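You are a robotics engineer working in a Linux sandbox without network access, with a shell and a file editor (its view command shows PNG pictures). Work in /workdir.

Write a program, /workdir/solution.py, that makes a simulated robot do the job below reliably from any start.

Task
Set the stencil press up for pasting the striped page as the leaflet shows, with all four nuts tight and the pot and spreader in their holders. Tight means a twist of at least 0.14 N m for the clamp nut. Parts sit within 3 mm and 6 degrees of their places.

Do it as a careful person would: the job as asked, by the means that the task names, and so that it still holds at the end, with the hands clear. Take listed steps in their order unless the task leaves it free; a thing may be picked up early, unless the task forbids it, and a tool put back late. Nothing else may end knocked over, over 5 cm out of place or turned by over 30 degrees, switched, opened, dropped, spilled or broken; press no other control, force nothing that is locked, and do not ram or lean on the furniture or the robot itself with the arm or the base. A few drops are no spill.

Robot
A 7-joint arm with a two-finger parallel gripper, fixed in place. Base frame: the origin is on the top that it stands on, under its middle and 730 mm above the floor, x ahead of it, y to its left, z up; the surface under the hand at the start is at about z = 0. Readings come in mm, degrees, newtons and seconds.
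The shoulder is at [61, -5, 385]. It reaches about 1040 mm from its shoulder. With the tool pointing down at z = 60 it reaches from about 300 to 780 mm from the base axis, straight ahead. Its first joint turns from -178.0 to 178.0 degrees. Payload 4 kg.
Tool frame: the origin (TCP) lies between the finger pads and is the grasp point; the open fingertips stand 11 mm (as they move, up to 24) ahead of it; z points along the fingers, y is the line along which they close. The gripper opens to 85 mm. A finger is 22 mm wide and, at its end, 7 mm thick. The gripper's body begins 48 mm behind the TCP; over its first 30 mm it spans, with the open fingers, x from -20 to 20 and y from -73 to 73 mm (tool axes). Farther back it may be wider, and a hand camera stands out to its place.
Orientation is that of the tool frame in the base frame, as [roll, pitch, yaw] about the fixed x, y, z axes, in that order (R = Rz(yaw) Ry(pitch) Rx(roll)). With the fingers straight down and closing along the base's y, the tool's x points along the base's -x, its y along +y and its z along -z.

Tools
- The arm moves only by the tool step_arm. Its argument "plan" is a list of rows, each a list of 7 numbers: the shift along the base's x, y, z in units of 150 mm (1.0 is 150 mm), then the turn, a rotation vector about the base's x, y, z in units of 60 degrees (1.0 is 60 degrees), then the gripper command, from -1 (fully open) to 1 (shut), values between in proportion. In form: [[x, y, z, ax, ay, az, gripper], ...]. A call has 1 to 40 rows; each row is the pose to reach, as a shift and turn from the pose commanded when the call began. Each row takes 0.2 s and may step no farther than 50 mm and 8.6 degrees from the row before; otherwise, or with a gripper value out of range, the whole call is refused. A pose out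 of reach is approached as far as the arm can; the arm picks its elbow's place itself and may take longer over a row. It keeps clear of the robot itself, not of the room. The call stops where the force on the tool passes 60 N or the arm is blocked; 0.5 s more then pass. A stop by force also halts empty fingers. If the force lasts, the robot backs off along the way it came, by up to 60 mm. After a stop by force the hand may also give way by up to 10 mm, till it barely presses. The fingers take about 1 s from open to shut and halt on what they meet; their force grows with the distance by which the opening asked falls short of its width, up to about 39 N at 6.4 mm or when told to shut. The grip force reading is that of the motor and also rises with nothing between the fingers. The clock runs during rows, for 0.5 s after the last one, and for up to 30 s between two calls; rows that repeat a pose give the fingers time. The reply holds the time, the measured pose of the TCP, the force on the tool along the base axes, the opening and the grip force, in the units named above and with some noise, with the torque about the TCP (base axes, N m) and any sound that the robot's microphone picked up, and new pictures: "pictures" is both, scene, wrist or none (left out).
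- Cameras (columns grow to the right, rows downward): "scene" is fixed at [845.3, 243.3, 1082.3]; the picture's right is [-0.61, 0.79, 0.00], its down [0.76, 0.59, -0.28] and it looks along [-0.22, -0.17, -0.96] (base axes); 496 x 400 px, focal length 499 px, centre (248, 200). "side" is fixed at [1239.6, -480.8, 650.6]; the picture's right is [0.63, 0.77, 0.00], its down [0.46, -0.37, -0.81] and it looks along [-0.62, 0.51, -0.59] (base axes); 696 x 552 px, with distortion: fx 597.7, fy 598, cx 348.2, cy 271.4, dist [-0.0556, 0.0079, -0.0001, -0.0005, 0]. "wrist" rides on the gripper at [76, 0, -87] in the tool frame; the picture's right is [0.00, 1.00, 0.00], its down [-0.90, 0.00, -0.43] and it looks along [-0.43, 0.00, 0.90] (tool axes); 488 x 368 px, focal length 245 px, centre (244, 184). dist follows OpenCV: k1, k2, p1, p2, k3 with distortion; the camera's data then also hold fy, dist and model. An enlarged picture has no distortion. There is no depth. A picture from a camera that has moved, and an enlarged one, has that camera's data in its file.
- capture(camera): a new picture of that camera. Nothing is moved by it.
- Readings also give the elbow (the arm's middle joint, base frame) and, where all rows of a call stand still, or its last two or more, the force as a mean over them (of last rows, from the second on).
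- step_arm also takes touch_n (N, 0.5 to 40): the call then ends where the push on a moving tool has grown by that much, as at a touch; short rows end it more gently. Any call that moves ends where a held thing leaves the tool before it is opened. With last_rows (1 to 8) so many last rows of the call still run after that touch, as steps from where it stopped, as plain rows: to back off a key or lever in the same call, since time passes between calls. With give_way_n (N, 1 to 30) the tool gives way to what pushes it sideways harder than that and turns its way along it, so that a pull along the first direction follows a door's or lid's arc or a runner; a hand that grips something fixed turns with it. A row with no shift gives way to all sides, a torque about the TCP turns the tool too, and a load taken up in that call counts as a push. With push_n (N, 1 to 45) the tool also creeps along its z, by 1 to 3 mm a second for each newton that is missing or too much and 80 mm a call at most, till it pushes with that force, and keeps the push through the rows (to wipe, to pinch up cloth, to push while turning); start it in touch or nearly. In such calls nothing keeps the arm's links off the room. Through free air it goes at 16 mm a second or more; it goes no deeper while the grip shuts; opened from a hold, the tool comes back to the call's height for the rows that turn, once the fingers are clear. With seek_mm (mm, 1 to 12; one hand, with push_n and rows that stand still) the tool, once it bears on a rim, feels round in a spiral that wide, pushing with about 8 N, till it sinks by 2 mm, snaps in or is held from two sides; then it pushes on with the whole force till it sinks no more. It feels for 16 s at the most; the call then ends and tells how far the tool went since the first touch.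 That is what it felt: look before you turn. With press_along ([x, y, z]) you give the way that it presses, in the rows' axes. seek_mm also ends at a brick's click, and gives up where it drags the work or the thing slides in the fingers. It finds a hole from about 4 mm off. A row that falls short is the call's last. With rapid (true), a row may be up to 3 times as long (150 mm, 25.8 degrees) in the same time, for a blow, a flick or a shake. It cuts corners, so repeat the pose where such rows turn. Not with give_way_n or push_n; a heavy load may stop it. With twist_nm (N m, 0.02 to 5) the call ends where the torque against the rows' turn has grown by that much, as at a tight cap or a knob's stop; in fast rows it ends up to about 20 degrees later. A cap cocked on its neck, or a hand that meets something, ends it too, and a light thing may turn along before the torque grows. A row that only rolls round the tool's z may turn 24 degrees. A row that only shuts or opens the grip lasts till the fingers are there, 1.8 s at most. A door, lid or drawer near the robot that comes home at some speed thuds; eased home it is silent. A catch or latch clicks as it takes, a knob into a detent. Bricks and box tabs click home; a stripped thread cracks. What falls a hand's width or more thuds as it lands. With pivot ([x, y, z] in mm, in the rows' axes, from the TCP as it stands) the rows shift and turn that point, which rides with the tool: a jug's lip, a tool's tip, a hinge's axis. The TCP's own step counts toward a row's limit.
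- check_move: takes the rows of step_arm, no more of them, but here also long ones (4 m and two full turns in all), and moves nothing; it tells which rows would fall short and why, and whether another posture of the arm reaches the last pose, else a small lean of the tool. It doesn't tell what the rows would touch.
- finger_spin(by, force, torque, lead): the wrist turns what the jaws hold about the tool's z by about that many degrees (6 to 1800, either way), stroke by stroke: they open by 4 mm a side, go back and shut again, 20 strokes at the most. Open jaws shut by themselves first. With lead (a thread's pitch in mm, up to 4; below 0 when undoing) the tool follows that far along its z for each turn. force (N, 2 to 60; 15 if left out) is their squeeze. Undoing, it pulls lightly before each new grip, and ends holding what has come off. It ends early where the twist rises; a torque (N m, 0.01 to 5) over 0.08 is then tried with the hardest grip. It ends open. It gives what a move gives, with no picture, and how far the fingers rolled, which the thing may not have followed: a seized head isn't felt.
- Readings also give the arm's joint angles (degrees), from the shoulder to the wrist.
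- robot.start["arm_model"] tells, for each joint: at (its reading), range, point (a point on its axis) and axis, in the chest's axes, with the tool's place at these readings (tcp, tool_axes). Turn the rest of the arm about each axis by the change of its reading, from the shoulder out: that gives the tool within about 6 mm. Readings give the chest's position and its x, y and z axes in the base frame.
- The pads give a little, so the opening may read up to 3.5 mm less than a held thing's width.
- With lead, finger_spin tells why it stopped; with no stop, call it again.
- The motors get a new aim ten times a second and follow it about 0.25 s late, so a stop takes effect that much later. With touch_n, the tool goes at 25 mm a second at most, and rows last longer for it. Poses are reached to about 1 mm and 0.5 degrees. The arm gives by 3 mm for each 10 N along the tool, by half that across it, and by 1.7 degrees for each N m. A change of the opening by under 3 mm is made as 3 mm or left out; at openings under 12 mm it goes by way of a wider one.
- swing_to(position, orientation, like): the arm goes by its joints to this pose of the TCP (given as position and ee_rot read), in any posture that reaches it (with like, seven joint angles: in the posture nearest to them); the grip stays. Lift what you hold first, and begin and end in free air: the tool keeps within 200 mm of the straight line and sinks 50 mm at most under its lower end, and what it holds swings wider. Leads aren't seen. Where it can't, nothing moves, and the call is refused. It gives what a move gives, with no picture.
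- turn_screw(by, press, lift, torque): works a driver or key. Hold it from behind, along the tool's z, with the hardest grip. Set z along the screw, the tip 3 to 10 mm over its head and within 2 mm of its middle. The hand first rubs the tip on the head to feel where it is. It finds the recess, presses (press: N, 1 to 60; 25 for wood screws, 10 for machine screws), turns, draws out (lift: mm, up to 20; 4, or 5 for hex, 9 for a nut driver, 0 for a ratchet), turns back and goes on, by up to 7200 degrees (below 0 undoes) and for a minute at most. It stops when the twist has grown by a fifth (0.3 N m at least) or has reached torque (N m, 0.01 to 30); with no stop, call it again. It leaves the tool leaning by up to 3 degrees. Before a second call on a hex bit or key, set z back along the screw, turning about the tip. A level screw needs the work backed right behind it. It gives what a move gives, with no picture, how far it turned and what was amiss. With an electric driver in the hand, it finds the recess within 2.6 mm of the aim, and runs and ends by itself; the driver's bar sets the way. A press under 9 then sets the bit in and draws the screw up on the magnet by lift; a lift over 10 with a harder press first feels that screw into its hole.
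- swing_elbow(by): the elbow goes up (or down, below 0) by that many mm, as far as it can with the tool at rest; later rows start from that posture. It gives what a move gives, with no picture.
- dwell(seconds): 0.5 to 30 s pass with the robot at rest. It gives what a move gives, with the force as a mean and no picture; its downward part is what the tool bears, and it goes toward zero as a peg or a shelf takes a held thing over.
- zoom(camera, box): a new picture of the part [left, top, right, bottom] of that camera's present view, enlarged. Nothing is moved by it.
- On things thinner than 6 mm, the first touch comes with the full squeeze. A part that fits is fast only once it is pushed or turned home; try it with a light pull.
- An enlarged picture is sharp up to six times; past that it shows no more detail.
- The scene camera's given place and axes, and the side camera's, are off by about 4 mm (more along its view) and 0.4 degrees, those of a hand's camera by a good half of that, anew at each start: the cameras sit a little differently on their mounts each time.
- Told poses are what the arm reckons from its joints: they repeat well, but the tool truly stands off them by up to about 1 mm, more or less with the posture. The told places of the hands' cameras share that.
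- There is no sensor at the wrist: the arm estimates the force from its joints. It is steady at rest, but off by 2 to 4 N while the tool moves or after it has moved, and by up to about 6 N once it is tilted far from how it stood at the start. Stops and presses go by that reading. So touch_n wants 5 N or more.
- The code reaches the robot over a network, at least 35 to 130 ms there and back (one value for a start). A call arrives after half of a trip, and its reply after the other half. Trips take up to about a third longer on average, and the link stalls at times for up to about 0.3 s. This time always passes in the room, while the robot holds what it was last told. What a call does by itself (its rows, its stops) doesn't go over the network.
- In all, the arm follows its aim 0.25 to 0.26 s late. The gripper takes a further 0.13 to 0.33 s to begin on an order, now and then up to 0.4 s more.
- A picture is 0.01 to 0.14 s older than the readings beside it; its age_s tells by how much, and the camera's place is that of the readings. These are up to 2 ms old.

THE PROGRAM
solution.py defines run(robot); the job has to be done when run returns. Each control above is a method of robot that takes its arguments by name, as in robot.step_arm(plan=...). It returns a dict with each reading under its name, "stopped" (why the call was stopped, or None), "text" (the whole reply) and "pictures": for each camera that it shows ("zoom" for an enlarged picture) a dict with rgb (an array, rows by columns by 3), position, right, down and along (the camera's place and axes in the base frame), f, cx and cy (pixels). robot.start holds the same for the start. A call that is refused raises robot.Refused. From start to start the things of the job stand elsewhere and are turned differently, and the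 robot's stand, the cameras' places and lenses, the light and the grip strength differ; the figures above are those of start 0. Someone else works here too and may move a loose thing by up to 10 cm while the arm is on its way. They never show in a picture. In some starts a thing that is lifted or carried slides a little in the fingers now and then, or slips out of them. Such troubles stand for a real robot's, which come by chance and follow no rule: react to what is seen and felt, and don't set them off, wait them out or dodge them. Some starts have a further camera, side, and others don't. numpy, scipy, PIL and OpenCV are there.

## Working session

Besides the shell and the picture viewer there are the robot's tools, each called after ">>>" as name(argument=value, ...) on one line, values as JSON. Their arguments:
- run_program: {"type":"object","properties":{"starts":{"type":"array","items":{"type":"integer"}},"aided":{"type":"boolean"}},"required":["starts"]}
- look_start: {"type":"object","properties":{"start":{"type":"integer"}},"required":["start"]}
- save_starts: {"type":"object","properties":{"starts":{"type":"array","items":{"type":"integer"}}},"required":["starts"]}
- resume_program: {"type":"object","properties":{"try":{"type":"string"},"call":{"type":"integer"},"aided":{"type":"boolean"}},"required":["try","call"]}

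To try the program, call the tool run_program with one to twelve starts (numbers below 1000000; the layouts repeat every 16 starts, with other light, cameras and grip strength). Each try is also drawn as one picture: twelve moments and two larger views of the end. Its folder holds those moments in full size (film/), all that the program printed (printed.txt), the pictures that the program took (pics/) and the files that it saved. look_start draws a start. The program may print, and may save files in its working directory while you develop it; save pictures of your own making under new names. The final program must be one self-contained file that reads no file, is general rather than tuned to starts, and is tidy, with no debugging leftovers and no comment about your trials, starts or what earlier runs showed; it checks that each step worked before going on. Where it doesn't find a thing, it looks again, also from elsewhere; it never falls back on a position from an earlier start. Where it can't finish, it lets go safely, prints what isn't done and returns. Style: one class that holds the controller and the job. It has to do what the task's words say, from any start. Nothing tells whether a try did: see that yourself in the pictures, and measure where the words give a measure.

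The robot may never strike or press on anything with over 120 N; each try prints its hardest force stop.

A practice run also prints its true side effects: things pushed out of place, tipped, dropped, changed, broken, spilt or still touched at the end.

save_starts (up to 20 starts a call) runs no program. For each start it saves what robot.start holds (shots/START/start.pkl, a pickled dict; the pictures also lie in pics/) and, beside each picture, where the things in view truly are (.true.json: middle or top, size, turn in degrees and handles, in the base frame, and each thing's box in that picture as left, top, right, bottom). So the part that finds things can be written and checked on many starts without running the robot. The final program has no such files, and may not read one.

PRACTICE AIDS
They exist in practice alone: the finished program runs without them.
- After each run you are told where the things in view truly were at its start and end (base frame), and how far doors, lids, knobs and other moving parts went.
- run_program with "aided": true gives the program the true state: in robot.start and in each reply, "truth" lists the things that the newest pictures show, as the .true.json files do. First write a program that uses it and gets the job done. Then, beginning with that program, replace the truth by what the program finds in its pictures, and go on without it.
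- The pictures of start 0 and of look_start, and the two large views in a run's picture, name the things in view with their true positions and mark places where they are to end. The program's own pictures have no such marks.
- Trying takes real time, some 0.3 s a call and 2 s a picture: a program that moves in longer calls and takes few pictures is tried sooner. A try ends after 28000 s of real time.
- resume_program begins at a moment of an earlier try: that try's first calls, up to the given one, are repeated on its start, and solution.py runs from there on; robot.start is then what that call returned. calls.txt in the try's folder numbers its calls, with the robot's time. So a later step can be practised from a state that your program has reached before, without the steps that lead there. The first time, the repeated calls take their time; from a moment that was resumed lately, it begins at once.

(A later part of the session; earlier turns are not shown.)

```bash
cd /workdir && cat src/30_vision* src/40_find*
```

```text
    # ------------------------------------------------------------ pictures

    @staticmethod
    def camera_pose(picture):
        pose = shift(picture["position"])
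        axes = np.array([picture["right"], picture["down"], picture["along"]]).T
        pose[:3, :3] = Rotation.from_matrix(axes).as_matrix()
        return pose

    def view_of(self, picture, on_hand=True):
        told = self.camera_pose(picture)
        return Record(image=cv2.GaussianBlur(picture["rgb"].astype(np.float32), (0, 0), 0.8),
                      told=told, tool=told @ inverse(CAMERA) if on_hand else self.tool,
                      on_hand=on_hand, opening=self.opening, focal=picture["f"],
                      centre=np.array([picture["cx"], picture["cy"]]) - 0.5)

    def eye(self, view):
        """The pose of the camera that took a view."""
        return view.told @ self.mount if view.on_hand else view.told

    def project(self, view, points):
        local = carry(inverse(self.eye(view)), points)
        return view.centre + view.focal * local[..., :2] / np.maximum(local[..., 2:], 1)

    def ray(self, view, pixels):
        flat = (np.asarray(pixels, float) - view.centre) / view.focal
        local = np.concatenate([flat, np.ones_like(flat[..., :1])], -1)
        return unit(local @ self.eye(view)[:3, :3].T)

    def on_level(self, view, pixels, height):
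        """Where the rays through pixels meet a level plane."""
        origin, rays = self.eye(view)[:3, 3], self.ray(view, pixels)
        return origin + rays * (height - origin[2]) / np.minimum(rays[..., 2:], -0.05)

    @staticmethod
    def colours(image, pixels):
        """The colours at an array of rows of pixels."""
        pixels = pixels.astype(np.float32)
        return cv2.remap(image, pixels[..., 0], pixels[..., 1], cv2.INTER_LINEAR)

    @staticmethod
    def in_frame(view, pixels, margin=2):
        size = np.array(view.image.shape[1::-1])
        return ((pixels >= margin) & (pixels <= size - 1 - margin)).all(-1)

    @staticmethod
    def hand_solids(view):
        ends, links = fingers(view.opening)
        solids = posed(ends + links + WRIST, view.tool)
        solids[:, 3:6] += [0.8, 0.2, 0.8]
        return solids

    def look(self, points=None):
        """A picture of the hand camera: whole, or enlarged round some points."""
        if points is None:
            return self.view_of(self.robot.capture(camera="wrist")["pictures"]["wrist"])
        whole = self.robot.start["pictures"]["wrist"]
        size = np.array(whole["rgb"].shape[1::-1], float)
        frame = Record(told=self.tool @ CAMERA, on_hand=True, focal=whole["f"],
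                       centre=np.array([whole["cx"], whole["cy"]]))
        pixels = np.clip(self.project(frame, points), 0, size)
        low, high = pixels.min(0), pixels.max(0)
        half = size / 2 * np.clip(((high - low + 22) / size).max(), 1 / 6, 1)
        middle = np.clip((low + high) / 2, half, size - half)
        if half[0] > 0.47 * size[0]:
            return self.look()
        area = np.concatenate([middle - half, middle + half]).round().tolist()
        return self.view_of(self.robot.zoom(camera="wrist", box=area)["pictures"]["zoom"])

    # ------------------------------------------------------------ fitting edges

    def visible_edges(self, kind, pose, view, others):
        """The edge samples of a thing that a view should show, in the thing's frame."""
        edges = SHAPES[kind].edges
        eye = self.eye(view)[:3, 3]
        sight = unit(carry(inverse(pose), eye) - edges[:, :3])
        a, b = (edges[:, 6:9] * sight).sum(1), (edges[:, 9:12] * sight).sum(1)
        sort = edges[:, 18]
        outline = (a * b < 0) & (sort != PRINTED)
        crease = (np.minimum(a, b) > 0.15) & (sort == SHARP)
        edges = edges.copy()
        edges[crease, 15:18] = ANY
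        keep = outline | crease | ((a > 0.17) & (sort == PRINTED))
        keep &= np.abs((edges[:, 3:6] * sight).sum(1)) < 0.97
        keep &= self.in_frame(view, self.project(view, carry(pose, edges[:, :3])), 5)
        edges, sight = edges[keep], sight[keep]
        if not len(edges):
            return edges
        lifted = carry(pose, edges[:, :3] + 0.5 * edges[:, 12:15] + 1.2 * sight)
        own = [] if kind == "leaflet" else [posed(SHAPES[kind].solids, pose)]
        solids = np.vstack([others, self.hand_solids(view)] + own)
        solids = solids[solids[:, 2] + np.linalg.norm(solids[:, 3:6], axis=1) > lifted[:, 2].min()]
        return edges[~hidden(solids, eye, lifted)]

    def match_edges(self, edges, pose, view, reach):
        """Searches the picture across each edge sample, as far as the reach (mm)."""
        points = carry(pose, edges[:, :3])
        pixels = self.project(view, points)
        along, outward = (self.project(view, carry(pose, edges[:, :3] + 0.1 * way)) - pixels
                          for way in (edges[:, 3:6], edges[:, 12:15]))
        along = unit(along)
        normals = along[:, ::-1] * [1, -1]
        normals *= np.where((normals * outward).sum(1) < 0, -1, 1)[:, None]
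        scale = view.focal / carry(inverse(self.eye(view)), points)[:, 2]
        span = np.maximum(reach * scale, 2.0)
        step = np.maximum(span / 12, 0.5)
        offsets = np.arange(-14, 15) * step[:, None]
        line = pixels[:, None] + offsets[..., None] * normals[:, None]
        aside = (along * np.maximum(step, 1)[:, None])[:, None]
        profile = sum(self.colours(view.image, line + k * aside) for k in (-1, 0, 1)) / 3
        profile /= profile.mean(1, keepdims=True) + 25
        change = (profile[:, 4:] + profile[:, 3:-1] - profile[:, 1:-3] - profile[:, :-4]) / 2
        cue = edges[:, 15:18]
        known = np.abs(cue).sum(1) > 0
        strength = np.where(known[:, None], (change * cue[:, None]).sum(2),
                            np.linalg.norm(change, axis=2) / 2)
        strength *= self.in_frame(view, line[:, :-4], 0) & self.in_frame(view, line[:, 4:], 0)
        offsets = offsets[:, 2:-2]
        peaks = (strength[:, 1:-1] >= strength[:, :-2]) & (strength[:, 1:-1] > strength[:, 2:])
        rating = peaks * strength[:, 1:-1] * np.exp(-(offsets[:, 1:-1] / span[:, None]) ** 2)
        rating *= np.abs(offsets[:, 1:-1]) <= span[:, None]
        rows, best = np.arange(len(edges)), rating.argmax(1) + 1
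        before, peak, after = (strength[rows, best + k] for k in (-1, 0, 1))
        fine = 0.5 * (before - after) / np.minimum(before - 2 * peak + after, -1e-6)
        found = offsets[rows, best] + np.clip(fine, -1, 1) * step
        weight = np.clip((peak - 0.012) / 0.04, 0, 1) * (rating.max(1) > 0)
        return Record(view=view, points=edges[:, :3], normals=normals, scale=scale, span=span,
                      pixels=pixels + found[:, None] * normals, weight=weight, known=known,
                      swells=scale * (edges[:, 18] != PRINTED))

    def misses(self, match, pose):
        """How many pixels each sample lies off the edge that was found for it."""
        pixels = self.project(match.view, carry(pose, match.points))
        return ((pixels - match.pixels) * match.normals).sum(1)

    @staticmethod
    def trust(match, misses, reach):
        """Robust weights of matched samples; far off, only edges of known colour count fully."""
        share = np.where(match.known | (reach < 1.3), 1.0, 0.25)
        noise = np.hypot(0.7, 0.3 * reach * match.scale)
        return match.weight * share / (1 + (misses / noise) ** 2) ** 2 / noise ** 2

    def fit(self, kind, guess, views, reach, spread, axes=None, without=None):
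        """The pose of a thing that best explains the views, and the share of edges that agree.

        spread tells how far the guess may be off along and about the axes of a frame. Outlines
        may seem a little swollen or shrunk, so that is fitted too rather than taken for depth.
        """
        others = self.solids(kind if kind in ("press", "leaflet") else without)
        others = others[others[:, 3:6].max(1) < 500]
        if self.held is not None and self.held is not without:
            others = np.vstack([others, posed(SHAPES[self.held.kind].solids,
                                              self.tool @ self.held.in_hand)])
        whiten = np.eye(7) / SWELL
        whiten[:6, :6] = np.kron(np.eye(2), np.eye(3) if axes is None else axes[:3, :3].T)
        whiten[:6] /= np.array(spread, float)[:, None]
        prior = whiten.T @ whiten
        pose, swell, matches = guess, 0.0, []
        reaches = [reach * 0.7 ** k for k in range(12) if reach * 0.7 ** k > 0.55] + [0.5, 0.5]
        for reach in reaches:
            seen = [(self.visible_edges(kind, pose, view, others), view) for view in views]
            matches = [self.match_edges(edges, pose, view, reach) for edges, view in seen
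                       if len(edges) > 4]
            for _ in range(3):
                normal = prior.copy()
                pull = prior @ np.hstack([*difference(guess, pose), swell])
                for match in matches:
                    misses = self.misses(match, pose) + swell * match.swells
                    slopes = np.column_stack([self.slopes(match, pose), match.swells])
                    weights = self.trust(match, misses, reach) * max(1, reach) ** 2
                    weighted = slopes.T * weights * min(1, 50 / len(weights))
                    normal += weighted @ slopes
                    pull += weighted @ misses
                step = -np.linalg.solve(normal, pull)
                pose, swell = moved(pose, step[:3], step[3:6]), swell + step[6]
        self.swell = swell  # DEV
        return pose, self.agreement(matches, pose, swell)

    def agreement(self, matches, pose, swell):
        """The share of edges that lie where they should, as a mean over two crossing directions
        in which straight lines alone count for little."""
        expected, met = 3 * np.eye(2), np.zeros((2, 2))
        for match in matches:
            near = np.abs(self.misses(match, pose) + swell * match.swells) < 1 + 0.25 * match.scale
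            expected += match.normals.T @ match.normals
            met += (match.normals.T * match.weight * near) @ match.normals
        self.old = np.trace(met) / (np.trace(expected) + 2)  # DEV
        return np.sqrt(max(np.linalg.det(met), 0) / np.linalg.det(expected))

    def slopes(self, match, pose):
        """How the misses change with a shift and a turn of the pose."""
        eye = self.eye(match.view)
        points = carry(pose, match.points)
        local = carry(inverse(eye), points)
        depthwise = -(match.normals * local[:, :2]).sum(1) / local[:, 2]
        by_shift = np.column_stack([match.normals, depthwise]) @ eye[:3, :3].T
        by_shift *= (match.view.focal / local[:, 2])[:, None]
        return np.hstack([by_shift, np.radians(np.cross(points - pose[:3, 3], by_shift))])

    def calibrate(self, views):
        """Finds how the camera sits on its mount, together with the pose of the press."""
        def varied(step):
            mount = start_mount @ moved(np.eye(4), step[:3], step[3:6])
            return mount, moved(start_press, step[6:9], step[9] * Z)

        start_mount, start_press, state = self.mount, self.press, np.zeros(10)
        prior = np.diag(1 / np.array([3, 3, 3, 0.4, 0.4, 0.4, 10, 10, 0.06, 3]) ** 2)
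        nothing = posed(STAND, np.eye(4))
        for reach in (18, 13, 9, 6, 4, 3, 2, 1.5, 1, 0.7, 0.5):
            seen = [(self.visible_edges("press", self.press, view, nothing), view) for view in views]
            matches = [self.match_edges(edges, self.press, view, reach) for edges, view in seen
                       if len(edges) > 4]

            def all_misses(step):
                self.mount, self.press = varied(step)
                return [self.misses(match, self.press) for match in matches]

            for _ in range(3):
                nudged = [np.concatenate(all_misses(state + 0.01 * way)) for way in np.eye(10)]
                misses = all_misses(state)
                weights = np.concatenate([self.trust(match, miss, reach)
                                          for match, miss in zip(matches, misses)])
                weights *= 0.2 * max(1, reach) ** 2
                misses = np.concatenate(misses)
                slopes = (np.array(nudged) - misses) / 0.01
                state = state - np.linalg.solve((slopes * weights) @ slopes.T + prior,
                                                (slopes * weights) @ misses + prior @ state)
            self.mount, self.press = varied(state)
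        return np.mean(np.abs(misses) < 1.2)


    # ------------------------------------------------------------ finding things

    def sightings(self, kind, view, frame, region, least, count):
        """Where a thing's colours show in a region of a level frame, the best places first."""
        look = LOOKS[kind]
        grid = plan_grid(*region, look.spacing, look.height)
        pixels = self.project(view, carry(frame, grid))
        valid = self.in_frame(view, pixels)
        if valid.sum() < 100:
            return []
        colours = self.colours(view.image, pixels) / self.white
        colours[~valid] = np.median(colours[valid].mean(1))
        maps = {tint: np.float32(share * valid)
                for tint, share in tints(np.float32(colours), look.spacing).items()}
        scores = np.array([sum(cv2.filter2D(maps[tint], -1, kernel, borderType=cv2.BORDER_CONSTANT)
                               for tint, kernel in stamps(kind, yaw).items())
                           for yaw in look.yaws]) * valid
        best, found = scores.max(0), []
        while len(found) < count and best.max() > least:
            row, column = np.unravel_index(best.argmax(), best.shape)
            place = shift(grid[row, column]) @ turn(Z, look.yaws[scores[:, row, column].argmax()])
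            found.append(frame @ place)
            if kind != "press": print(f"    sight {kind} {best.max():.2f} {place[:2, 3]}")  # DEV
            own = posed([look.patches[0][2]], place)
            best[gaps(own, grid.reshape(-1, 3)).reshape(best.shape) < 10] = 0
        return found

    def press_in(self, view):
        """The pose of the press that one view suggests, or None."""
        pixels = view.image.reshape(-1, 3)
        brightness = pixels.mean(1)
        low, high = np.percentile(brightness, (55, 92))
        self.white = np.median(pixels[(brightness >= low) & (brightness <= high)], axis=0)
        self.white /= self.white.mean()
        fits = []
        for sighting in self.sightings("press", view, np.eye(4), (-300, 1200, -900, 900), LOOKS["press"].least, 1):
            for way in (np.eye(4), shift(0, 40, 0) @ turn(Z, 180), turn(Z, 180)):
                self.press = sighting @ way @ shift(0, 0, -LOOKS["press"].height)
                fits.append(self.fit("press", self.press, [view], 20, (20, 20, 0.1, 0.1, 0.1, 4)))
        return max(fits, key=lambda found: found[1])[0] if fits else None

    def overviews(self):
        """Views of the whole table: from the fixed cameras, then from the hand held high."""
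        fixed = [name for name in ("scene", "side") if name in self.robot.start["pictures"]]
        for name in fixed:
            yield self.view_of(self.robot.start["pictures"][name], on_hand=False)
        for azimuth in (0, 45, -45):
            if self.swing(self.pose_of([azimuth, 10, 80, 0, 60, 0])):
                yield self.look()
                yield self.view_of(self.robot.capture(camera="scene")["pictures"]["scene"], False)

    def find_press(self):
        for overview in self.overviews():
            self.press, self.mount = self.press_in(overview), np.eye(4)
            if self.press is None:
                continue
            self.leaflet = self.press @ shift(0, 210, 0)
            views = [self.look() for pose in self.calibration_poses() if self.travel(pose)]
            if len(views) >= 3 and self.calibrate(views) > 0.7:
                table = carry(self.press, plan_grid(-300, 300, 190, 200, 10))
                pixels = [self.project(view, table) for view in views]
                colours = np.vstack([self.colours(view.image, spots)[self.in_frame(view, spots)]
                                     for view, spots in zip(views, pixels)])
                self.white = np.median(colours / colours.mean(1, keepdims=True), axis=0)
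                return
        raise RuntimeError("the press was not found")

    def calibration_poses(self):
        """Poses that look at the press with the hand turned and leaning in several ways."""
        middle = carry(self.press, (0, 0, PRESS_TOP))
        offset = middle - self.shoulder
        outward = turn(Z, np.degrees(np.arctan2(offset[1], offset[0])))
        side = 1 if self.present_posture()[5] >= 0 else -1
        for twist, nod in ((100, 0), (0, 0), (-100, 0), (-90, 30)):
            for lean in (0, 8, -8, 16, -16, 25, 35, 45):
                pose = (outward @ turn(Y, -lean) @ turn(X, 180) @ turn(Z, -side * twist)
                        @ turn(Y, nod))
                pose[:3, 3] = middle - carry(pose @ CAMERA, 290 * Z)
                if self.strain(pose) < 4:
                    yield pose
                    break

    def find_leaflet(self):
        """The leaflet is in the arm's way: finds it by two of its dark pictures."""
        inner, outer = (np.vstack([carry(LEAFLET_FACE, points + margin * normals)
                                   for points, normals in (polygon(corners, 12, 8)
                                                           for corners in LEAFLET_PICTURES)])
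                        for margin in (-4, 5))
        guesses = np.array([self.press @ shift(x, y, 0) @ turn(Z, yaw) for x, y, yaw in product(
            range(-160, 161, 5), range(185, 300, 4), range(-15, 16, 3))])
        aim = carry(self.press, (0, 255, 50))
        for way in ((0, -0.6, 1), (0.4, -0.8, 1), (-0.4, -0.8, 1)):
            if not self.go_and_see(aim, 370, self.press[:3, :3] @ unit(np.array(way))):
                continue
            view = self.look()
            light = np.log(view.image.mean(2) + 4)
            dark, pale = (self.colours(light, self.project(
                view, points @ guesses[:, :3, :3].transpose(0, 2, 1) + guesses[:, None, :3, 3]))
                for points in (inner, outer))
            contrast = np.clip(pale - dark, -0.3, 0.3) * (np.minimum(pale, dark) > 0)
            pose, score = self.fit("leaflet", guesses[contrast.mean(1).argmax()], [view], 4,
                                   (5, 5, 0.1, 0.1, 0.1, 3))
            print("leaflet", score, contrast.mean(1).max())  # DEV
            if score > 0.45:
                self.leaflet = pose
                return

    def go_and_see(self, point, how_far, way=Z):
        """Brings the hand camera to look at a point, as nearly from one way as it can."""
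        cameras = np.array([aimed(turn(X, 180), 2, -way) @ spin @ turn(X, tilt) @ roll
                            for tilt in (0, 15, 30, 45) for spin in spins(8 if tilt else 1)
                            for roll in spins(12)])
        cameras[:, :3, 3] = point - how_far * cameras[:, :3, 2]
        tools = cameras @ inverse(CAMERA)
        aslant = np.degrees(np.arccos(np.clip(-cameras[:, :3, 2] @ way, -1, 1)))
        costs = self.strain(tools) + (aslant / 15) ** 2
        costs += np.abs(self.posture(tools)[:, 5] - self.present_posture()[5]) / 200
        solids, tries = self.solids(), 0
        for index in np.argsort(costs)[:np.isfinite(costs).sum()]:
            if self.hand_fits(tools[index], self.opening, solids, 40, 40):
                tries += 1
                if self.travel(tools[index]):
                    return True
                if tries > 5:
                    break
        return False

    def floor_under(self, point, without=None):
        heights = np.arange(60, -0.1, -0.25)
        column = np.array([[*point[:2], height] for height in heights])
        inside = gaps(self.solids(without), column).min(0) <= 0.01
        return heights[inside.argmax()] if inside.any() else 0.0

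    def settled(self, kind, pose, score, view, without=None):
        """The pose laid level on what is under it, if the view agrees; else just resting on it."""
        up = pose[2, :3]
        upright = np.eye(3)[np.abs(up).argmax()] * np.sign(up[np.abs(up).argmax()])
        if kind in ROUND and abs(up[2]) < 0.5:
            upright = unit(up * [1, 1, 0])
        way = pose[:3, :3] @ upright
        level = moved(pose, 0, unit(np.cross(way, Z)) * angle_between(way, Z))
        skin = carry(level, SHAPES[kind].skin)
        sole = skin[skin[:, 2] < skin[:, 2].min() + 0.3]
        drop = sole[0, 2] - self.floor_under(sole.mean(0), without)
        sight = pose[:3, 3] - self.eye(view)[:3, 3]
        doubt = 2.5 + 0.015 * np.linalg.norm(sight)
        if angle_between(way, Z) < 14 and abs(drop) < doubt:
            level = moved(level, -drop * sight / sight[2])
            level, level_score = self.fit(kind, level, [view], 1.5, (3, 3, 0.01, 0.01, 0.01, 5),
                                          without=without)
            if level_score > score - 0.1:
                return level, max(score, level_score)
        if kind in ROUND or kind == "bar":
            solids, skin = self.solids(without), carry(pose, SHAPES[kind].skin)
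            runs = np.arange(-doubt, doubt, 0.3)
            free = [clearance(solids, skin + run * unit(sight), 1) > -0.2 for run in runs]
            if any(free) and not free[-1]:
                pose = moved(pose, runs[np.flatnonzero(free)[-1]] * unit(sight))
        return pose, score

    def footholds(self, kind, sighting, view):
        """Where along the line of sight a thing would stand: on what lies under its middle, and
        on what lies under its highest end."""
        pixel = self.project(view, sighting[:3, 3])
        height = LOOKS[kind].height - BOARD_TOP
        line = np.array([self.on_level(view, pixel, floor + height) - height * Z
                         for floor in np.arange(40, -0.1, -0.5)])
        solids = self.solids()
        ends = 0.9 * SHAPES[kind].solids[0][4] * sighting[:3, 1]
        firsts = [np.append(gaps(solids, line + aside).min(0)[:-1] <= 0.01, True).argmax()
                  for aside in (0, ends, -ends)]
        return [moved(sighting, line[first] - sighting[:3, 3])
                for first in dict.fromkeys([firsts[0], min(firsts)])]

    def tinted(self, kind, pose, view, without=None):
        """How well the colours fit. Lines on the pink board can pass for the spreader's edges,
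        and a pin on its head has the outline of one that stands upright."""
        if kind not in TELLTALES:
            return 1.0
        points, tint, weight, wanted = TELLTALES[kind]
        points = carry(pose, points)
        pixels = self.project(view, points)
        screens = [self.solids(without), self.hand_solids(view)]
        if kind == "pin":
            screens.append(posed([cylinder(0, 0, 3.4, -15.5, -6)], pose))
        seen = self.in_frame(view, pixels) & ~hidden(np.vstack(screens), self.eye(view)[:3, 3], points)
        shares = tints(np.float32(self.colours(view.image, pixels[None]) / self.white), 30)[tint][0]
        return max(1 - weight * np.abs(shares - wanted)[seen].sum() / (seen.sum() + 1), 0)

    def in_sight(self, kind, pose, view):
        """The share of a part that a view could show at all."""
        eye = self.eye(view)[:3, 3]
        skin = carry(pose, SHAPES[kind].skin[::3])
        skin += 3 * unit(eye - skin)
        solids = np.vstack([self.solids(), self.hand_solids(view)])
        return np.mean(self.in_frame(view, self.project(view, skin)) & ~hidden(solids, eye, skin))

    def recognise(self, kind, sighting, view):
        """Tries the ways in which a part may lie at a sighting; gives the best pose and score."""
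        radius = SHAPES[kind].radius + 6
        close = self.look(carry(sighting, radius * np.vstack([np.eye(3)[:2], -np.eye(3)[:2]])))
        rests = list(RESTS[kind])
        if kind in ("nut", "pot", "bar"):
            rests += [shift(0, 0, 3) @ rests[0] @ spin @ turn(Y, 25)
                      for spin in spins(2 if kind == "bar" else 6)]
        best, best_score = sighting, 0.0
        for (index, rest), base in product(enumerate(rests), self.footholds(kind, sighting, view)):
            pose, score = self.fit(kind, base @ rest, [close], 8, (8, 8, 2.5, 10, 10, 10))
            if 0.25 < score < 0.8 and SHAPES[kind].radius > 40:
                pose, score = self.fit(kind, pose, [close], 6, (5, 5, 2.5, 10, 10, 10))
            pose, score = self.settled(kind, pose, score, close)
            score *= self.tinted(kind, pose, close) * min(self.in_sight(kind, pose, close) + 0.15, 1)
            afloat = clearance(self.solids(), carry(pose, SHAPES[kind].skin), 20)
            score -= 0.04 * (index > 0) + 0.03 * max(0, afloat - 6)
            if score > best_score:
                best, best_score = pose, score
            if best_score > 0.83:
                break
        self.dev_seen(kind, best, best_score, close)  # DEV
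        return best, best_score

    def loose(self, kind):
        taken = [step.part for step in self.steps]
        return [part for part in self.parts
                if part.kind == kind and not any(part is other for other in taken)]

    def lacking(self):
        """The kinds of which fewer parts are known than the job needs."""
        return [kind for kind in SYMMETRIES if sum(part.kind == kind for part in self.parts)
                < sum(step.kind == kind for step in self.steps)]

    def scan(self, region, kinds, least):
        """Adds the parts that the hand camera shows in a region; gives the doubtful sightings."""
        view = self.look()
        eye, doubts = self.eye(view)[:3, 3], []
        screens = np.vstack([self.hand_solids(view), posed(STAND, np.eye(4)),
                             posed(SHAPES["leaflet"].solids, self.leaflet @ LEAFLET_FACE)])
        for kind in kinds:
            for sighting in self.sightings(kind, view, self.press, region, LOOKS[kind].least, 8):
                point = sighting[None, :3, 3]
                beyond = self.on_level(view, self.project(view, point), 0)
                known = [posed(SHAPES[part.kind].solids, part.pose) for part in self.parts
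                         if part.kind == kind or (part.kind in ROUND and kind in ROUND)]
                if (kind not in self.lacking() or hidden(screens, eye, point)[0]
                        or any(hidden(solids, eye, beyond)[0] for solids in known)):
                    continue
                pose, score = self.recognise(kind, sighting, view)
                if any(distance(pose, part.pose) < 12 for part in self.parts if part.kind == kind):
                    continue
                if score > least:
                    self.parts.append(Record(kind=kind, pose=pose, failures=0))
                elif score > 0.43:
                    doubts.append(Record(kind=kind, pose=pose, score=score))
        return doubts

    def survey(self, near=None):
        """Looks over the table till every part is known, beginning near a point if given."""
        stations = [] if near is None else [(*carry(inverse(self.press), near)[:2], 340, 0, 0)]
        stations += STATIONS
        if self.opening < 80:
            self.set_opening(85)
        for x, y, how_far, *slant in stations:
            if not self.lacking():
                return
            way = self.press[:3, :3] @ unit(np.array([*slant, 1.0]))
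            if not self.go_and_see(carry(self.press, (x, y, BOARD_TOP)), how_far, way):
                continue
            region = (max(x - 270, -600), min(x + 270, 590), -215, 330)
            for doubt in sorted(self.scan(region, self.lacking(), SURE), key=lambda one: -one.score):
                point = doubt.pose[:3, 3]
                if doubt.kind in self.lacking() and self.go_and_see(
                        point, 190 + SHAPES[doubt.kind].radius, unit(Z + 0.5 * unit(point * [1, 1, 0]))):
                    x, y, _ = carry(inverse(self.press), point)
                    size = 35 + SHAPES[doubt.kind].radius
                    self.scan((x - size, x + size, y - size, y + size), [doubt.kind], LEAST_SCORE + 0.06)

    def measure(self, part, reach=8):
        """Measures a resting part from where the hand is; tells whether it is still there."""
        view = self.look(carry(part.pose, SHAPES[part.kind].skin * 1.1))
        fits = [self.fit(part.kind, guess, [view], reach, (5, 5, 2, 6, 6, 8), without=part)
                for guess in [part.pose] + [part.pose @ FLIP] * (part.kind == "nut")]
        pose, score = max(fits, key=lambda found: found[1])
        pose, score = self.settled(part.kind, pose, score, view, part)
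        score *= self.tinted(part.kind, pose, view, part)
        self.dev_seen(part.kind, pose, score, view)  # DEV
        if score > LEAST_SCORE:
            part.pose = pose
        return score > LEAST_SCORE

    def look_anew(self, lost):
        """Forgets where a part and its loose neighbours were, and finds them again."""
        self.parts = [part for part in self.parts if any(part is step.part for step in self.steps)
                      or (part is not lost and not self.neighbours(part, lost))]
        self.survey(lost.pose[:3, 3])

    @staticmethod
    def neighbours(one, other):
        reach = SHAPES[one.kind].radius + SHAPES[other.kind].radius + 20
        return np.linalg.norm(one.pose[:2, 3] - other.pose[:2, 3]) < reach
```

```bash
cd /workdir && cat src/50_plan* src/60_job*
```

```text
    # ------------------------------------------------------------ choosing grips

    def approaches(self, part, rest, drop=0.0):
        """The cost of each grip (rows) in each symmetric way (columns) on a part that is at rest
        in a pose, or is let go a little above it."""
        table = grips(part.kind)
        pose = moved(rest, drop * Z)
        tools = (pose @ np.array(SYMMETRIES[part.kind]))[None] @ table.tool[:, None]
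        tilt = np.degrees(np.arccos(np.clip(-tools[..., 2, 2], -1, 1)))
        costs = np.full(tilt.shape, np.inf)
        steep = tilt < 66
        costs[steep] = self.strain(tools[steep]) + (tilt[steep] / 30) ** 2
        costs += 0.1 * (3 - (tools[..., :3, :3] * self.tool[:3, :3]).sum((2, 3)))
        for tool in self.shunned:
            alike = ramp((tools[..., :3, :3] * tool[:3, :3]).sum((2, 3)), 2, 3)
            costs += 4 * alike * (np.linalg.norm(tools[..., :3, 3] - tool[:3, 3], axis=2) < 40)
        solids = self.solids(part)
        near = solids[gaps(solids, pose[None, :3, 3])[:, 0] < SHAPES[part.kind].radius + 40]
        for opening, width in set(zip(table.opening, table.width)):
            chosen = np.isfinite(costs) & (table.opening == opening)[:, None]
            if not chosen.any():
                continue
            tips = np.array([[x, side * y, fingertip(width)] for x in (-11, 0, 11)
                             for side in BOTH_SIDES for y in (width / 2 + 2, opening / 2 + 7.5)])
            points = tips @ tools[chosen][:, :3, :3].transpose(0, 2, 1) + tools[chosen][:, None, :3, 3]
            below, around = (np.min([gaps(solid[None], points.reshape(-1, 3) + rise * Z)
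                                     .reshape(len(points), -1).min(1) for solid in near], axis=0)
                             for rise in (0, 5))
            costs[chosen] += np.where(below < 1.2, np.inf, 0.5 * np.maximum(2.8 - below, 0) ** 2
                                      + 0.3 * np.maximum(6 - around, 0))
        return Record(part=part, rest=rest, pose=pose, tools=tools, costs=costs + drop / 2,
                      solids=solids, checked=set())

    def confirmed(self, options, row):
        """The best tool pose for a grip if the whole hand and arm fit there; else strikes it out."""
        table = grips(options.part.kind)
        column = options.costs[row].argmin()
        tool, opening = options.tools[row, column], table.opening[row]
        if (row, column) not in options.checked:
            itself = posed(SHAPES[options.part.kind].solids, options.pose)
            solids = np.vstack([options.solids, itself])
            backed = tool @ shift(0, 0, -BACK)
            way = [tool, tool @ shift(0, 0, -BACK / 2), *(moved(backed, z * Z) for z in (0, 15, 35))]
            if not (np.isfinite(self.strain(self.raised(backed, opening)))
                    and self.arm_fits(self.posture(tool))
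                    and all(self.hand_fits(pose, opening, solids, 0.8, 7) for pose in way)):
                options.costs[table.family == table.family[row], column] = np.inf
                return None
            options.checked.add((row, column))
        return tool

    def best_move(self, source, target):
        """The best grip that suits a part both where it is and where it is to go, or None."""
        table = grips(source.part.kind)
        while True:
            totals = table.cost + source.costs.min(1) + target.costs.min(1)
            row = totals.argmin()
            if not np.isfinite(totals[row]):
                return None
            start, end = self.confirmed(source, row), self.confirmed(target, row)
            if start is not None and end is not None:
                return Record(cost=totals[row], start=start, end=end, source=source.rest,
                              target=target.rest, drop=distance(target.pose, target.rest),
                              in_hand=inverse(table.tool[row]), width=table.width[row],
                              opening=table.opening[row], staging=False)

    def free_spots(self, part):
        """Places on the board, in easy reach, where a part can be put down for a new grip."""
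        spots = carry(self.press, plan_grid(-340, 340, -80, 120, 20, BOARD_TOP)).reshape(-1, 3)
        solids = self.solids(part)
        solids = solids[solids[:, 2] + solids[:, 5] > BOARD_TOP + 0.5]
        room = gaps(solids, spots + 3 * Z).min(0) - SHAPES[part.kind].radius
        costs = np.abs(np.linalg.norm((spots - self.shoulder)[:, :2], axis=1) - 480) / 100
        costs += np.maximum(50 - room, 0) / 12 + np.linalg.norm(spots - part.pose[:3, 3], axis=1) / 900
        costs[room < 8] = np.inf
        for _ in range(3):
            if np.isfinite(costs.min()):
                spot = spots[costs.argmin()]
                costs[np.linalg.norm(spots - spot, axis=1) < 110] = np.inf
                yield shift(spot)

    def gentlest_move(self, source, rest, drops):
        """The best move to a place of rest, with the least drop that leaves the fingers room."""
        for drop in drops:
            move = self.best_move(source, self.approaches(source.part, rest, drop))
            if move is not None:
                return move
        return None

    def plan(self, part, step):
        """The next move for a part: to its place, or to a spot that brings that within reach."""
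        source = self.approaches(part, part.pose)
        goal = self.approaches(part, self.press @ step.place, 3.5 * (part.kind == "pin"))
        best = self.best_move(source, goal)
        for spot in self.free_spots(part):
            if best is not None and best.cost < 9 + 4 * best.staging:
                break
            for way in STAGES[part.kind]:
                first = self.gentlest_move(source, spot @ way,
                                           (0, 4, 8) if part.kind in ("pin", "nut") else (0,))
                if first is None:
                    continue
                second = self.best_move(self.approaches(part, spot @ way), goal)
                first.staging = True
                first.cost += 4 + (50 - 20 * way[2, 2] if second is None else second.cost)
                if best is None or first.cost < best.cost:
                    best = first
        return best

    # ------------------------------------------------------------ picking and placing

    def raised(self, tool, opening, part=None):
        """The pose above a tool pose in which fingers and load are clear of the loose parts."""
        points = hand_skin(round(opening))[0]
        if part is not None:
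            points = np.vstack([points, carry(part.in_hand, SHAPES[part.kind].skin)])
        return moved(tool, max(SAFE_HEIGHT - carry(tool, points)[:, 2].min(), 24) * Z)

    def rise(self):
        """Lifts the hand straight up into free air."""
        return self.glide(self.raised(self.commanded, self.opening, self.held), 14)

    def withdraw(self):
        """Draws the open fingers off a part, and lifts the hand."""
        backed = self.commanded @ shift(0, 0, -BACK)
        self.follow(self.between(self.commanded, backed, 5)
                    + self.between(backed, self.raised(backed, self.opening), 14))

    def nudge(self, target, within):
        """Takes out most of what the arm stands off a position; its joints stick a little."""
        for _ in range(3):
            offset = target[:3, 3] - self.tool[:3, 3]
            if np.linalg.norm(offset[:2]) < within and abs(offset[2]) < 1:
                break
            self.glide(moved(self.commanded, 0.7 * offset))
            self.commanded = target.copy()

    def approach(self, part, step):
        """Brings the open hand over a part, planning anew on a closer look; gives the move."""
        for attempt in range(4):
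            move = self.plan(part, step)
            if move is None:
                self.go_and_see(part.pose[:3, 3], 200 + SHAPES[part.kind].radius)
                if not self.measure(part):
                    self.look_anew(part)
                return None
            self.dev_move(part, move)  # DEV
            self.grip_command = 1 - 2 * move.opening / 85
            before = self.tool
            if not self.travel(self.raised(move.start @ shift(0, 0, -BACK), move.opening)):
                self.shunned.append(move.start)
                return None
            if attempt > 0 and np.abs(difference(before, self.tool)).max() < 17:
                return move
            if not self.measure(part):
                self.shunned.append(move.start)
                self.look_anew(part)
                return None
            if attempt > 0 and distance(move.source, part.pose) < 2.5:
                return move
        return None

    def pick(self, part, move):
        """Takes a part as planned and lifts it; tells whether the hand holds it."""
        if self.glide(move.start @ shift(0, 0, -BACK), 5, touch_n=9) or not self.measure(part, 4):
            return self.missed(part, move)
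        target = part.pose @ inverse(move.source) @ move.start
        offset, spin = difference(move.start, target)
        if np.linalg.norm(offset) > 4 or np.linalg.norm(spin) > 7:
            self.rise()
            return False
        target = moved(move.start, offset, spin if part.kind not in ROUND else (0, 0, 0))
        self.nudge(target @ shift(0, 0, -BACK), 1.0)
        if self.glide(target, 2.5, touch_n=8):
            if self.tool[2, 3] > target[2, 3] + 3:
                return self.missed(part, move)
            self.glide(moved(self.commanded, 1.2 * Z))
        self.set_opening(0)
        self.dev_say("gripped")  # DEV
        if not -5 < self.opening - move.width < 2.5:
            self.set_opening(move.opening)
            return self.missed(part, move)
        self.held = part
        part.in_hand = move.in_hand.copy()
        part.in_hand[[0, 2], 3] += (inverse(self.tool) @ target)[[0, 2], 3]
        part.width = self.opening
        self.glide(moved(self.commanded, 6 * Z), 3)
        self.rise()
        return self.holding()

    def missed(self, part, move):
        """Backs away from a grip that failed, and looks at how things now lie."""
        self.shunned.append(move.start)
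        self.withdraw()
        self.look_anew(part)
        return False

    def holding(self):
        """Whether the part is still between the fingers; looks for it if it is not."""
        if self.held is not None and self.opening < self.held.width - 3:
            part, self.held = self.held, None
            print(f"The {part.kind} slipped out of the fingers.")
            part.pose = self.tool @ part.in_hand
            self.rise()
            self.look_anew(part)
        return self.held is not None

    def views_of(self, kind, pose, place):
        """Pictures of a part, and of the press round its place."""
        skin = carry(pose, SHAPES[kind].skin * 1.1)
        around = carry(place, 70 * np.vstack([np.eye(3)[:2], -np.eye(3)[:2]]))
        views = [self.look(np.vstack([skin, around]))]
        if SHAPES[kind].radius < 20:
            views.append(self.look(np.vstack([skin, carry(place, SHAPES[kind].skin)])))
        return views

    def press_here(self, views):
        """The pose of the press as the arm reckons it in its present posture."""
        pose, score = self.fit("press", self.press, views, 3, (1.3, 1.3, 0.3, 0.1, 0.1, 0.3))
        self.dev_seen("press", pose, score, views[0])  # DEV
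        return pose if score > 0.3 else self.press

    def measure_held(self, views):
        """Measures how the part sits in the fingers; tells whether it was made out."""
        part, tool = self.held, views[0].tool
        expected = tool @ part.in_hand
        roll = 6 if part.kind == "spreader" else 0.6
        pose, score = self.fit(part.kind, expected, views, 3, (0.5, 0.3, 0.5, roll, 1.5, roll),
                               tool, part)
        offset, spin = difference(expected, pose)
        strayed = np.linalg.norm(offset) > 1.5 or np.linalg.norm(spin) > 3
        if strayed or score < 0.65:
            bar = score + (-0.05 if strayed else 0.1)
            pad = shift(0, 0, fingertip(part.width) - 4)
            for slide, swing in ((0, 0), (6, 0), (0, 15), (0, -15), (0, 32), (0, -32)):
                guess = moved(tool @ pad @ turn(Y, swing) @ inverse(pad) @ part.in_hand, -slide * Z)
                found = self.fit(part.kind, guess, views, 8, (1.5, 0.3, 3, roll, 6, roll), tool, part)
                if found[1] > bar:
                    pose, score = found
                    bar = score
                if bar > 0.75 and found[1] > 0.75:
                    break
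        self.dev_seen(part.kind, pose, score, views[-1], True)  # DEV
        if score > 0.4:
            part.in_hand = inverse(tool) @ pose
        return score > 0.4

    @staticmethod
    def nearest(kind, place, pose):
        """Of the poses in which a part is at a place, the one that is least turned from a pose."""
        ways = [place @ way for way in SYMMETRIES[kind]]
        best = max(ways, key=lambda way: np.trace(way[:3, :3].T @ pose[:3, :3]))
        if kind in ROUND:
            best[:3, :3] = aimed(pose, 2, best[:3, 2])[:3, :3]
        return best

    def line_up(self, place, height, on_press):
        """Holds the part that far above its place; gives the tool's pose for the place itself."""
        part = self.held
        views = self.views_of(part.kind, self.tool @ part.in_hand, place)
        if on_press:
            place = self.press_here(views) @ inverse(self.press) @ place
        if not self.measure_held(views):
            return None
        end = self.nearest(part.kind, place, self.tool @ part.in_hand) @ inverse(part.in_hand)
        if angle_between(end[:3, 2], self.tool[:3, 2]) > 25 or not np.isfinite(self.strain(end)):
            return None
        self.commanded = self.tool.copy()
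        above = moved(end, height * Z)
        level = moved(above, max(self.tool[2, 3] - above[2, 3], 0) * Z)
        if not self.follow(self.between(self.tool, level, 5) + self.between(level, above, 5),
                           touch_n=9):
            self.nudge(above, 0.5 if height < 12 else 0.8)
        return end

    def let_go(self, opening):
        part, self.held = self.held, None
        part.pose = self.tool @ part.in_hand
        self.set_opening(opening)
        self.withdraw()

    def put_down(self, tool, rest, opening, drop=0.0):
        """Sets the held part down on the table; the tool's pose for that is roughly known."""
        part = self.held
        arrived = self.travel(self.raised(tool, part.width, part))
        if not self.holding():
            return
        if not arrived:
            raise RuntimeError(f"there is no way to put the {part.kind} down")
        end = self.line_up(rest, 6 + drop, False)
        self.glide(moved(tool if end is None else end, -1.5 * Z), 1.5, touch_n=6)
        self.dev_say("put down")  # DEV
        if self.holding():
            self.let_go(opening)
            part.pose[2, 3] = rest[2, 3]
            if not self.measure(part):
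                self.look_anew(part)

    def insert(self, step, move):
        """Lowers the held part into its place; tells whether it went in."""
        part, place, short = self.held, self.press @ step.place, max(2.2, move.drop + 1)
        if not self.travel(self.raised(moved(move.end, (step.entry - 8) * Z), move.width, part)):
            return False
        for attempt in range(3):
            for height in (step.entry + 4, step.entry + 1.5)[attempt > 0:]:
                end = self.line_up(place, height, True) if self.holding() else None
                if end is None:
                    return False
            self.dev_say("lined up", end)  # DEV
            self.glide(moved(end, -2 * Z), 1.2, touch_n=7)
            self.dev_say("lowered", end)  # DEV
            if part.kind in ("pin", "nut", "spreader") and self.tool[2, 3] - end[2, 3] > short:
                self.follow([self.commanded] * 2, push_n=8, seek_mm=3, press_along=[0, 0, -1])
                print(self.reading["text"][:700])  # DEV
                self.commanded = self.tool.copy()
                self.dev_say("sought", end)  # DEV
            if self.tool[2, 3] - end[2, 3] < short:
                return self.holding()
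            self.glide(moved(self.commanded, (end[2, 3] + step.entry + 3 - self.tool[2, 3]) * Z), 4)
        return False

    def fetch(self, part, step):
        """Takes a part one move nearer to its place."""
        move = self.approach(part, step)
        if move is None or not self.pick(part, move):
            part.failures += 1
        elif move.staging:
            self.put_down(move.end, move.target, move.opening, move.drop)
        elif self.insert(step, move):
            self.let_go(move.opening)
        elif self.holding():
            self.shunned.append(move.end)
            self.rise()
            self.put_down(move.start, move.source, move.opening)

    # ------------------------------------------------------------ the job

    def gauge(self, step, part, lowest=0.0):
        """How far above its place a part stands; None unless it is seen upright and in line."""
        place = self.press @ step.place
        for slant in (None, (0, -1, 1), (1, -0.3, 1), (-1, -0.3, 1)):
            if slant and not self.go_and_see(place[:3, 3], 170 + SHAPES[part.kind].radius,
                                             self.press[:3, :3] @ unit(np.array(slant))):
                continue
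            height = np.clip(part.pose[2, 3] - place[2, 3], lowest, 0)
            guess = self.nearest(part.kind, moved(place, height * Z), part.pose)
            views = self.views_of(part.kind, guess, place)
            drift = self.press_here(views) @ inverse(self.press)
            spread = (step.play / 3, step.play / 3, 2, 1, 1, 6 if part.kind == "spreader" else 3)
            pose, score = self.fit(part.kind, drift @ guess, views, 4, spread, without=part)
            self.dev_seen(part.kind, pose, score, views[-1])  # DEV
            pose = inverse(drift) @ pose
            offset, spin = difference(self.nearest(part.kind, place, pose), pose)
            print("gauge", offset, spin, score)  # DEV
            if (score > LEAST_SCORE and np.linalg.norm(offset[:2]) < step.play + 0.7
                    and lowest - 1.6 < offset[2] < 1.6 and np.linalg.norm(spin) < 5.5):
                part.pose = pose
                return offset[2]
        return None

    def lower_over(self, step, height, ways):
        """Lowers the open, upright hand till the TCP is so far above a place; gives that pose."""
        tools = self.press @ step.place @ shift(0, 0, height) @ np.array(ways) @ FLIP
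        turning = 3 - (tools[:, :3, :3] * self.tool[:3, :3]).sum((1, 2))
        tool = tools[(self.strain(tools) + turning).argmin()]
        self.grip_command = 1 - 2 * 34 / 85
        if not self.travel(moved(tool, 24 * Z)):
            return None
        tool = self.press_here([self.look()]) @ inverse(self.press) @ tool
        self.nudge(moved(tool, 14 * Z), 0.5)
        if self.glide(tool, 3, touch_n=8):
            self.withdraw()
            return None
        return tool

    def square_blade(self, step):
        """The spreader's round handle rolls in the fingers; a pinch on its blade turns it back."""
        if self.lower_over(step, 72, spins(2)) is not None:
            self.set_opening(0)
            self.dev_say("pinched")  # DEV
            self.set_opening(34)
            self.withdraw()

    def twist(self, angle, torque):
        """Turns the nut between the fingers; tells whether the twist rose to the torque."""
        self.note(self.robot.finger_spin(by=angle, force=15, torque=torque, lead=1))
        self.commanded = self.tool.copy()
        self.dev_say(f"spun {self.reading['fingers rolled']} {torque}")  # DEV
        return "rose to the torque" in (self.reading["stopped"] or "")

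    def spin_down(self, step, part, height):
        """Turns a nut down its stud; tells whether it then withstands a second hard twist. A weak
        grip slides round the nut before the first of the twists is reached."""
        tool, sunk = self.lower_over(step, height + 22, spins(24)), 0.0
        if tool is None:
            return False
        turns = max(height + THREAD, 0) + 1.3
        while sunk < turns - 0.1:
            self.nudge(moved(self.commanded, tool[:3, 3] - sunk * Z - self.commanded[:3, 3]), 0.4)
            self.twist(min(360 * (turns - sunk), 1800), TWISTS[0])
            sunk += max(self.reading["fingers rolled"], 20) / 360
            if self.reading["stopped"]:
                break
        tight = any(self.twist(45, torque) for torque in TWISTS)
        part.pose = moved(part.pose, -min(sunk, max(height + THREAD, 0)) * Z)
        self.set_opening(36)
        self.withdraw()
        return tight

    def fasten(self, step, part):
        """Whether a part that seems to be at its place is truly home; a nut is tightened first."""
        if part.kind == "spreader":
            self.square_blade(step)
        height = self.gauge(step, part, -THREAD * (part.kind == "nut"))
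        if height is None or part.kind != "nut":
            return height is not None
        for _ in range(4):
            tight = self.spin_down(step, part, height)
            self.gauge(step, part, -THREAD)
            height = part.pose[2, 3] - (self.press @ step.place)[2, 3]
            if tight and height < 1.3 - THREAD:
                return True
        # A nut that is on its thread cannot be lifted off for a new attempt.
        step.loose = height < -1.3
        return step.loose

    def do(self, step):
        """Works at one step of the leaflet till its part is seen to be home."""
        place, searches = self.press @ step.place, 0
        self.shunned = []
        for _ in range(16):
            if not self.loose(step.kind):
                searches += 1
                if searches > 2:
                    raise RuntimeError(f"no {step.kind} was found")
                # A part that has dropped into its place is not picked out by the survey.
                self.parts.append(Record(kind=step.kind, pose=place, failures=0))
            part = min(self.loose(step.kind), key=lambda one: (
                distance(one.pose, place) > 9, one.failures, distance(one.pose, self.tool)))
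            if distance(part.pose, place) < 9:
                if self.fasten(step, part):
                    step.part = part
                    return
                if not self.measure(part):
                    self.look_anew(part)
                    continue
            self.fetch(part, step)
        raise RuntimeError(f"the {step.kind} could not be placed")

    def stand_clear(self):
        """Sets down whatever the hand holds, and takes the hand well away from the work."""
        if self.held is not None:
            self.glide(moved(self.commanded, -self.tool[2, 3] * Z), 3, touch_n=6)
            self.let_go(self.held.width + 14)
        self.glide(moved(self.commanded, 50 * Z))
        self.set_opening(85)
        if self.press is not None:
            self.go_and_see(carry(self.press, (0, 0, PRESS_TOP)), 380)

    def run(self):
        try:
            self.find_press()
            self.find_leaflet()
            self.survey()
            for step in self.steps:
                self.do(step)
        except (RuntimeError, self.robot.Refused) as trouble:
            print(f"Stopped, because {trouble}.")
        left = [f"tightening a {step.kind}" if step.loose else f"placing the {step.kind}"
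                for step in self.steps if step.part is None or step.loose]
        print(f"Not done: {', '.join(left)}." if left else "The press is set up.")
        self.stand_clear()


def run(robot):
    PressSetter(robot).run()
```

```bash
cd /workdir && for s in 18 21 25 26 28 17 27; do echo "--- $s"; grep -n -B4 -A3 "STRAIGHTEN" runs/020_start$s/log.txt | grep -v "^[0-9]*-  \[" | cut -c1-260 | head -50; done
```

```text
--- 18
152-MOVE bar t=165.6 cost 4.1 stage False  from tilt 29 post [-86.  56. 120. -21.  25.  41.] to tilt 0 post [  1.  55.  92.   0.  34. -46.] grip [-0.   -0.   26.02]
154-  gripped t=174.7 F [-2.2, 0.2, 0.2] T [-0.15, -0.15, 0.23] op 19.9 gf 29.9 
155:  STRAIGHTEN [6.8, 51.3, 12.2, 90.4, -17.0, 41.8, -31.3]
--
193-  sought t=236.9 F [0.1, 7.0, 6.6] T [-0.34, -0.21, 0.13] op 20.4 gf 29.8  off [-0.03 -0.2  -1.06]
196-gauge [-0.04  0.04  0.66] [-0.26 -0.58  0.  ] 0.9672089698656958
197:  STRAIGHTEN [-17.2, 42.3, -8.3, 118.8, 17.0, 19.9, -6.2]
199-  spun 950.0 0.2 t=314.7 F [0.1, 0.5, 1.3] T [-0.17, -0.01, 0.06] op 31.6 gf 0.1 
200-  spun 900.0 0.2 t=387.0 F [-0.8, 0.9, -0.3] T [-0.28, -0.28, 0.1] op 31.6 gf 0.1 
--
323-MOVE spreader t=1191.9 cost 13.8 stage True [-260.  -80.   14.] z[0.71 0.71 0.  ] yaw 134.9 from tilt 7 post [  15.   66.   65.    1.   42. -149.] to tilt 5 post [-39.  53. 107.  -4.  24. -52.] grip [ 1.99 -0.   22.92]
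325-  gripped t=1201.9 F [0.6, 1.6, 2.3] T [-0.38, 0.09, 0.17] op 12.0 gf 30.3 
326:  STRAIGHTEN [-51.8, 46.1, -15.5, 109.4, 8.5, 26.9, -56.6]
328-  STOP stopped in row 5: the force on the tool changed  [0.8, 1.0, 1.2] [-257.94  -81.03   37.77] z[-0.01  0.11 -0.99] yaw -135.1
329-  put down t=1221.9 F [0.8, 1.0, 1.2] T [-0.1, 0.15, 0.24] op 12.0 gf 29.2 stopped in row 5: the force on the tool 
--
356-the tool went since the first touch: [-2.2, 1.7, -2.2]
357-chest position: [-0.0, 0.0, 384.8]
358-chest axes: [[1.0, 0.0, 0.0001], [0.0, 1.0, 0.0], [-0.0001, 0.0, 1.0]]
359-  sought t=1284.4 F [8.0, -1.4, 12.4] T [0.46, 0.25, 0.29] op 12.0 gf 29.3  off [-1.98  1.31 -3.66]
360:  STRAIGHTEN [-5.7, 52.4, -13.9, 77.4, 13.8, 51.2, 34.3]
362-  pinched t=1302.6 F [-0.9, 1.1, 1.5] T [-0.25, -0.26, 0.27] op 1.9 gf 23.1 
--- 21
278-  sought t=735.0 F [-0.2, 1.3, 10.1] T [0.28, -0.06, -0.22] op 20.4 gf 42.3  off [-1.63  2.48 -1.96]
281-gauge [-0.05  0.07  0.64] [ 0.11 -0.1  -0.  ] 0.912104789094168
282:  STRAIGHTEN [5.5, 44.2, 15.4, 113.0, -24.4, 26.2, -47.9]
284-  spun 870.0 0.2 t=813.3 F [0.0, -0.9, 1.7] T [0.26, -0.07, 0.08] op 31.2 gf 0.1 
285-  spun 900.0 0.2 t=888.4 F [-1.1, -1.2, 2.4] T [0.2, -0.13, 0.01] op 31.2 gf 0.1 
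--
372-MOVE spreader t=1279.1 cost 12.3 stage True [320. 120.  14.] z[-0.97  0.26  0.  ] yaw -105.2 from tilt 6 post [20. 65. 70. -6. 49.  8.] to tilt 5 post [23. 66. 66.  1. 53.  7.] grip [ 1.99 -0.   22.92]
374-  gripped t=1288.8 F [-1.5, -0.7, 2.9] T [0.03, -0.3, -0.12] op 11.5 gf 43.2 
375:  STRAIGHTEN [12.9, 60.7, -14.8, 69.2, 9.2, 54.5, 3.9]
377-  STOP stopped in row 5: the force on the tool changed  [0.4, -0.3, 2.9] [321.18 118.69  44.28] z[-0.22  0.07 -0.97] yaw -15.2
378-  put down t=1303.8 F [0.4, -0.3, 2.9] T [0.17, -0.18, -0.07] op 11.5 gf 43.7 stopped in row 5: the force on the tool 
--
382-MOVE spreader t=1310.9 cost 13.5 stage True [320. 120.  14.] z[-0.97  0.26  0.  ] yaw -105.2 from tilt 8 post [19. 65. 70. -8. 49.  8.] to tilt 5 post [23. 66. 66.  1. 53.  7.] grip [ 1.99 -0.   23.92]
384-  gripped t=1322.5 F [0.5, 0.4, 3.5] T [0.09, -0.07, -0.06] op 11.5 gf 42.9 
385:  STRAIGHTEN [28.1, 59.0, 5.2, 70.4, 1.0, 53.5, 4.2]
387-  put down t=1337.5 F [0.5, -0.8, 2.5] T [0.12, -0.08, -0.04] op 11.5 gf 42.7 
--
391-MOVE spreader t=1343.1 cost 12.9 stage True [320. 120.  14.] z[-0.97  0.26  0.  ] yaw -105.2 from tilt 7 post [19. 65. 70. -7. 49.  8.] to tilt 5 post [23. 66. 66.  1. 53.  7.] grip [ 1.99 -0.   22.92]
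393-  gripped t=1351.8 F [-0.7, -2.6, 2.9] T [0.43, -0.4, -0.01] op 11.5 gf 43.0 
394:  STRAIGHTEN [25.3, 59.2, 0.8, 69.7, 3.9, 54.3, 2.7]
396-  STOP stopped in row 5: the force on the tool changed  [-0.1, -0.6, 2.1] [321.67 119.61  44.78] z[-0.24  0.05 -0.97] yaw -15.0
397-  put down t=1366.1 F [-0.1, -0.6, 2.1] T [0.19, -0.22, -0.2] op 11.5 gf 42.1 stopped in row 5: the force on the tool 
--- 25
303-MOVE spreader t=1206.1 cost 13.6 stage True [-260.  -80.   14.] z[ 0.71  0.71 -0.  ] yaw 135.2 from tilt 6 post [-38.  51. 117.  -2.   7. -52.] to tilt 0 post [-36.  52. 111.  -0.  18. -54.] grip [ 2.   -0.   23.09]
305-  gripped t=1217.0 F [-2.8, -0.3, 0.5] T [0.09, -0.44, -0.1] op 12.0 gf 23.3 
306:  STRAIGHTEN [-39.2, 42.8, -2.2, 116.4, -2.7, 15.7, -49.5]
308-  STOP stopped in row 5: the force on the tool changed  [-1.4, 0.4, 1.4] [-256.62  -76.46   39.04] z[-0.12 -0.14 -0.98] yaw -134.0
309-  put down t=1232.3 F [-1.4, 0.4, 1.4] T [0.05, -0.23, 0.04] op 12.0 gf 22.9 stopped in row 5: the force on the tool 
--- 26
287-MOVE spreader t=1189.7 cost 14.3 stage True [-260.  -40.   14.] z[ 0.5   0.87 -0.  ] yaw 150.1 from tilt 10 post [  55.   75.   43.   -2.   53. -145.] to tilt 10 post [  9.  58.  90.  -7.  40. -40.] grip [-2.03 -0.   22.74]
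289-  gripped t=1200.4 F [0.1, 0.5, 3.9] T [-0.25, 0.08, -0.1] op 12.2 gf 21.0 
290:  STRAIGHTEN [19.3, 53.2, 14.8, 88.3, -19.0, 51.2, -26.1]
292-  STOP stopped in row 39: the force on the tool changed [2.4, 0.3, 2.6] [-262.65  -45.66   36.45] z[ 0.09  0.15 -0.98] yaw -120.0
293-  put down t=1222.2 F [2.4, 0.3, 2.6] T [-0.25, 0.32, -0.17] op 12.2 gf 20.6 stopped in row 39: the force on the tool
--- 28
--- 17
--- 27
```

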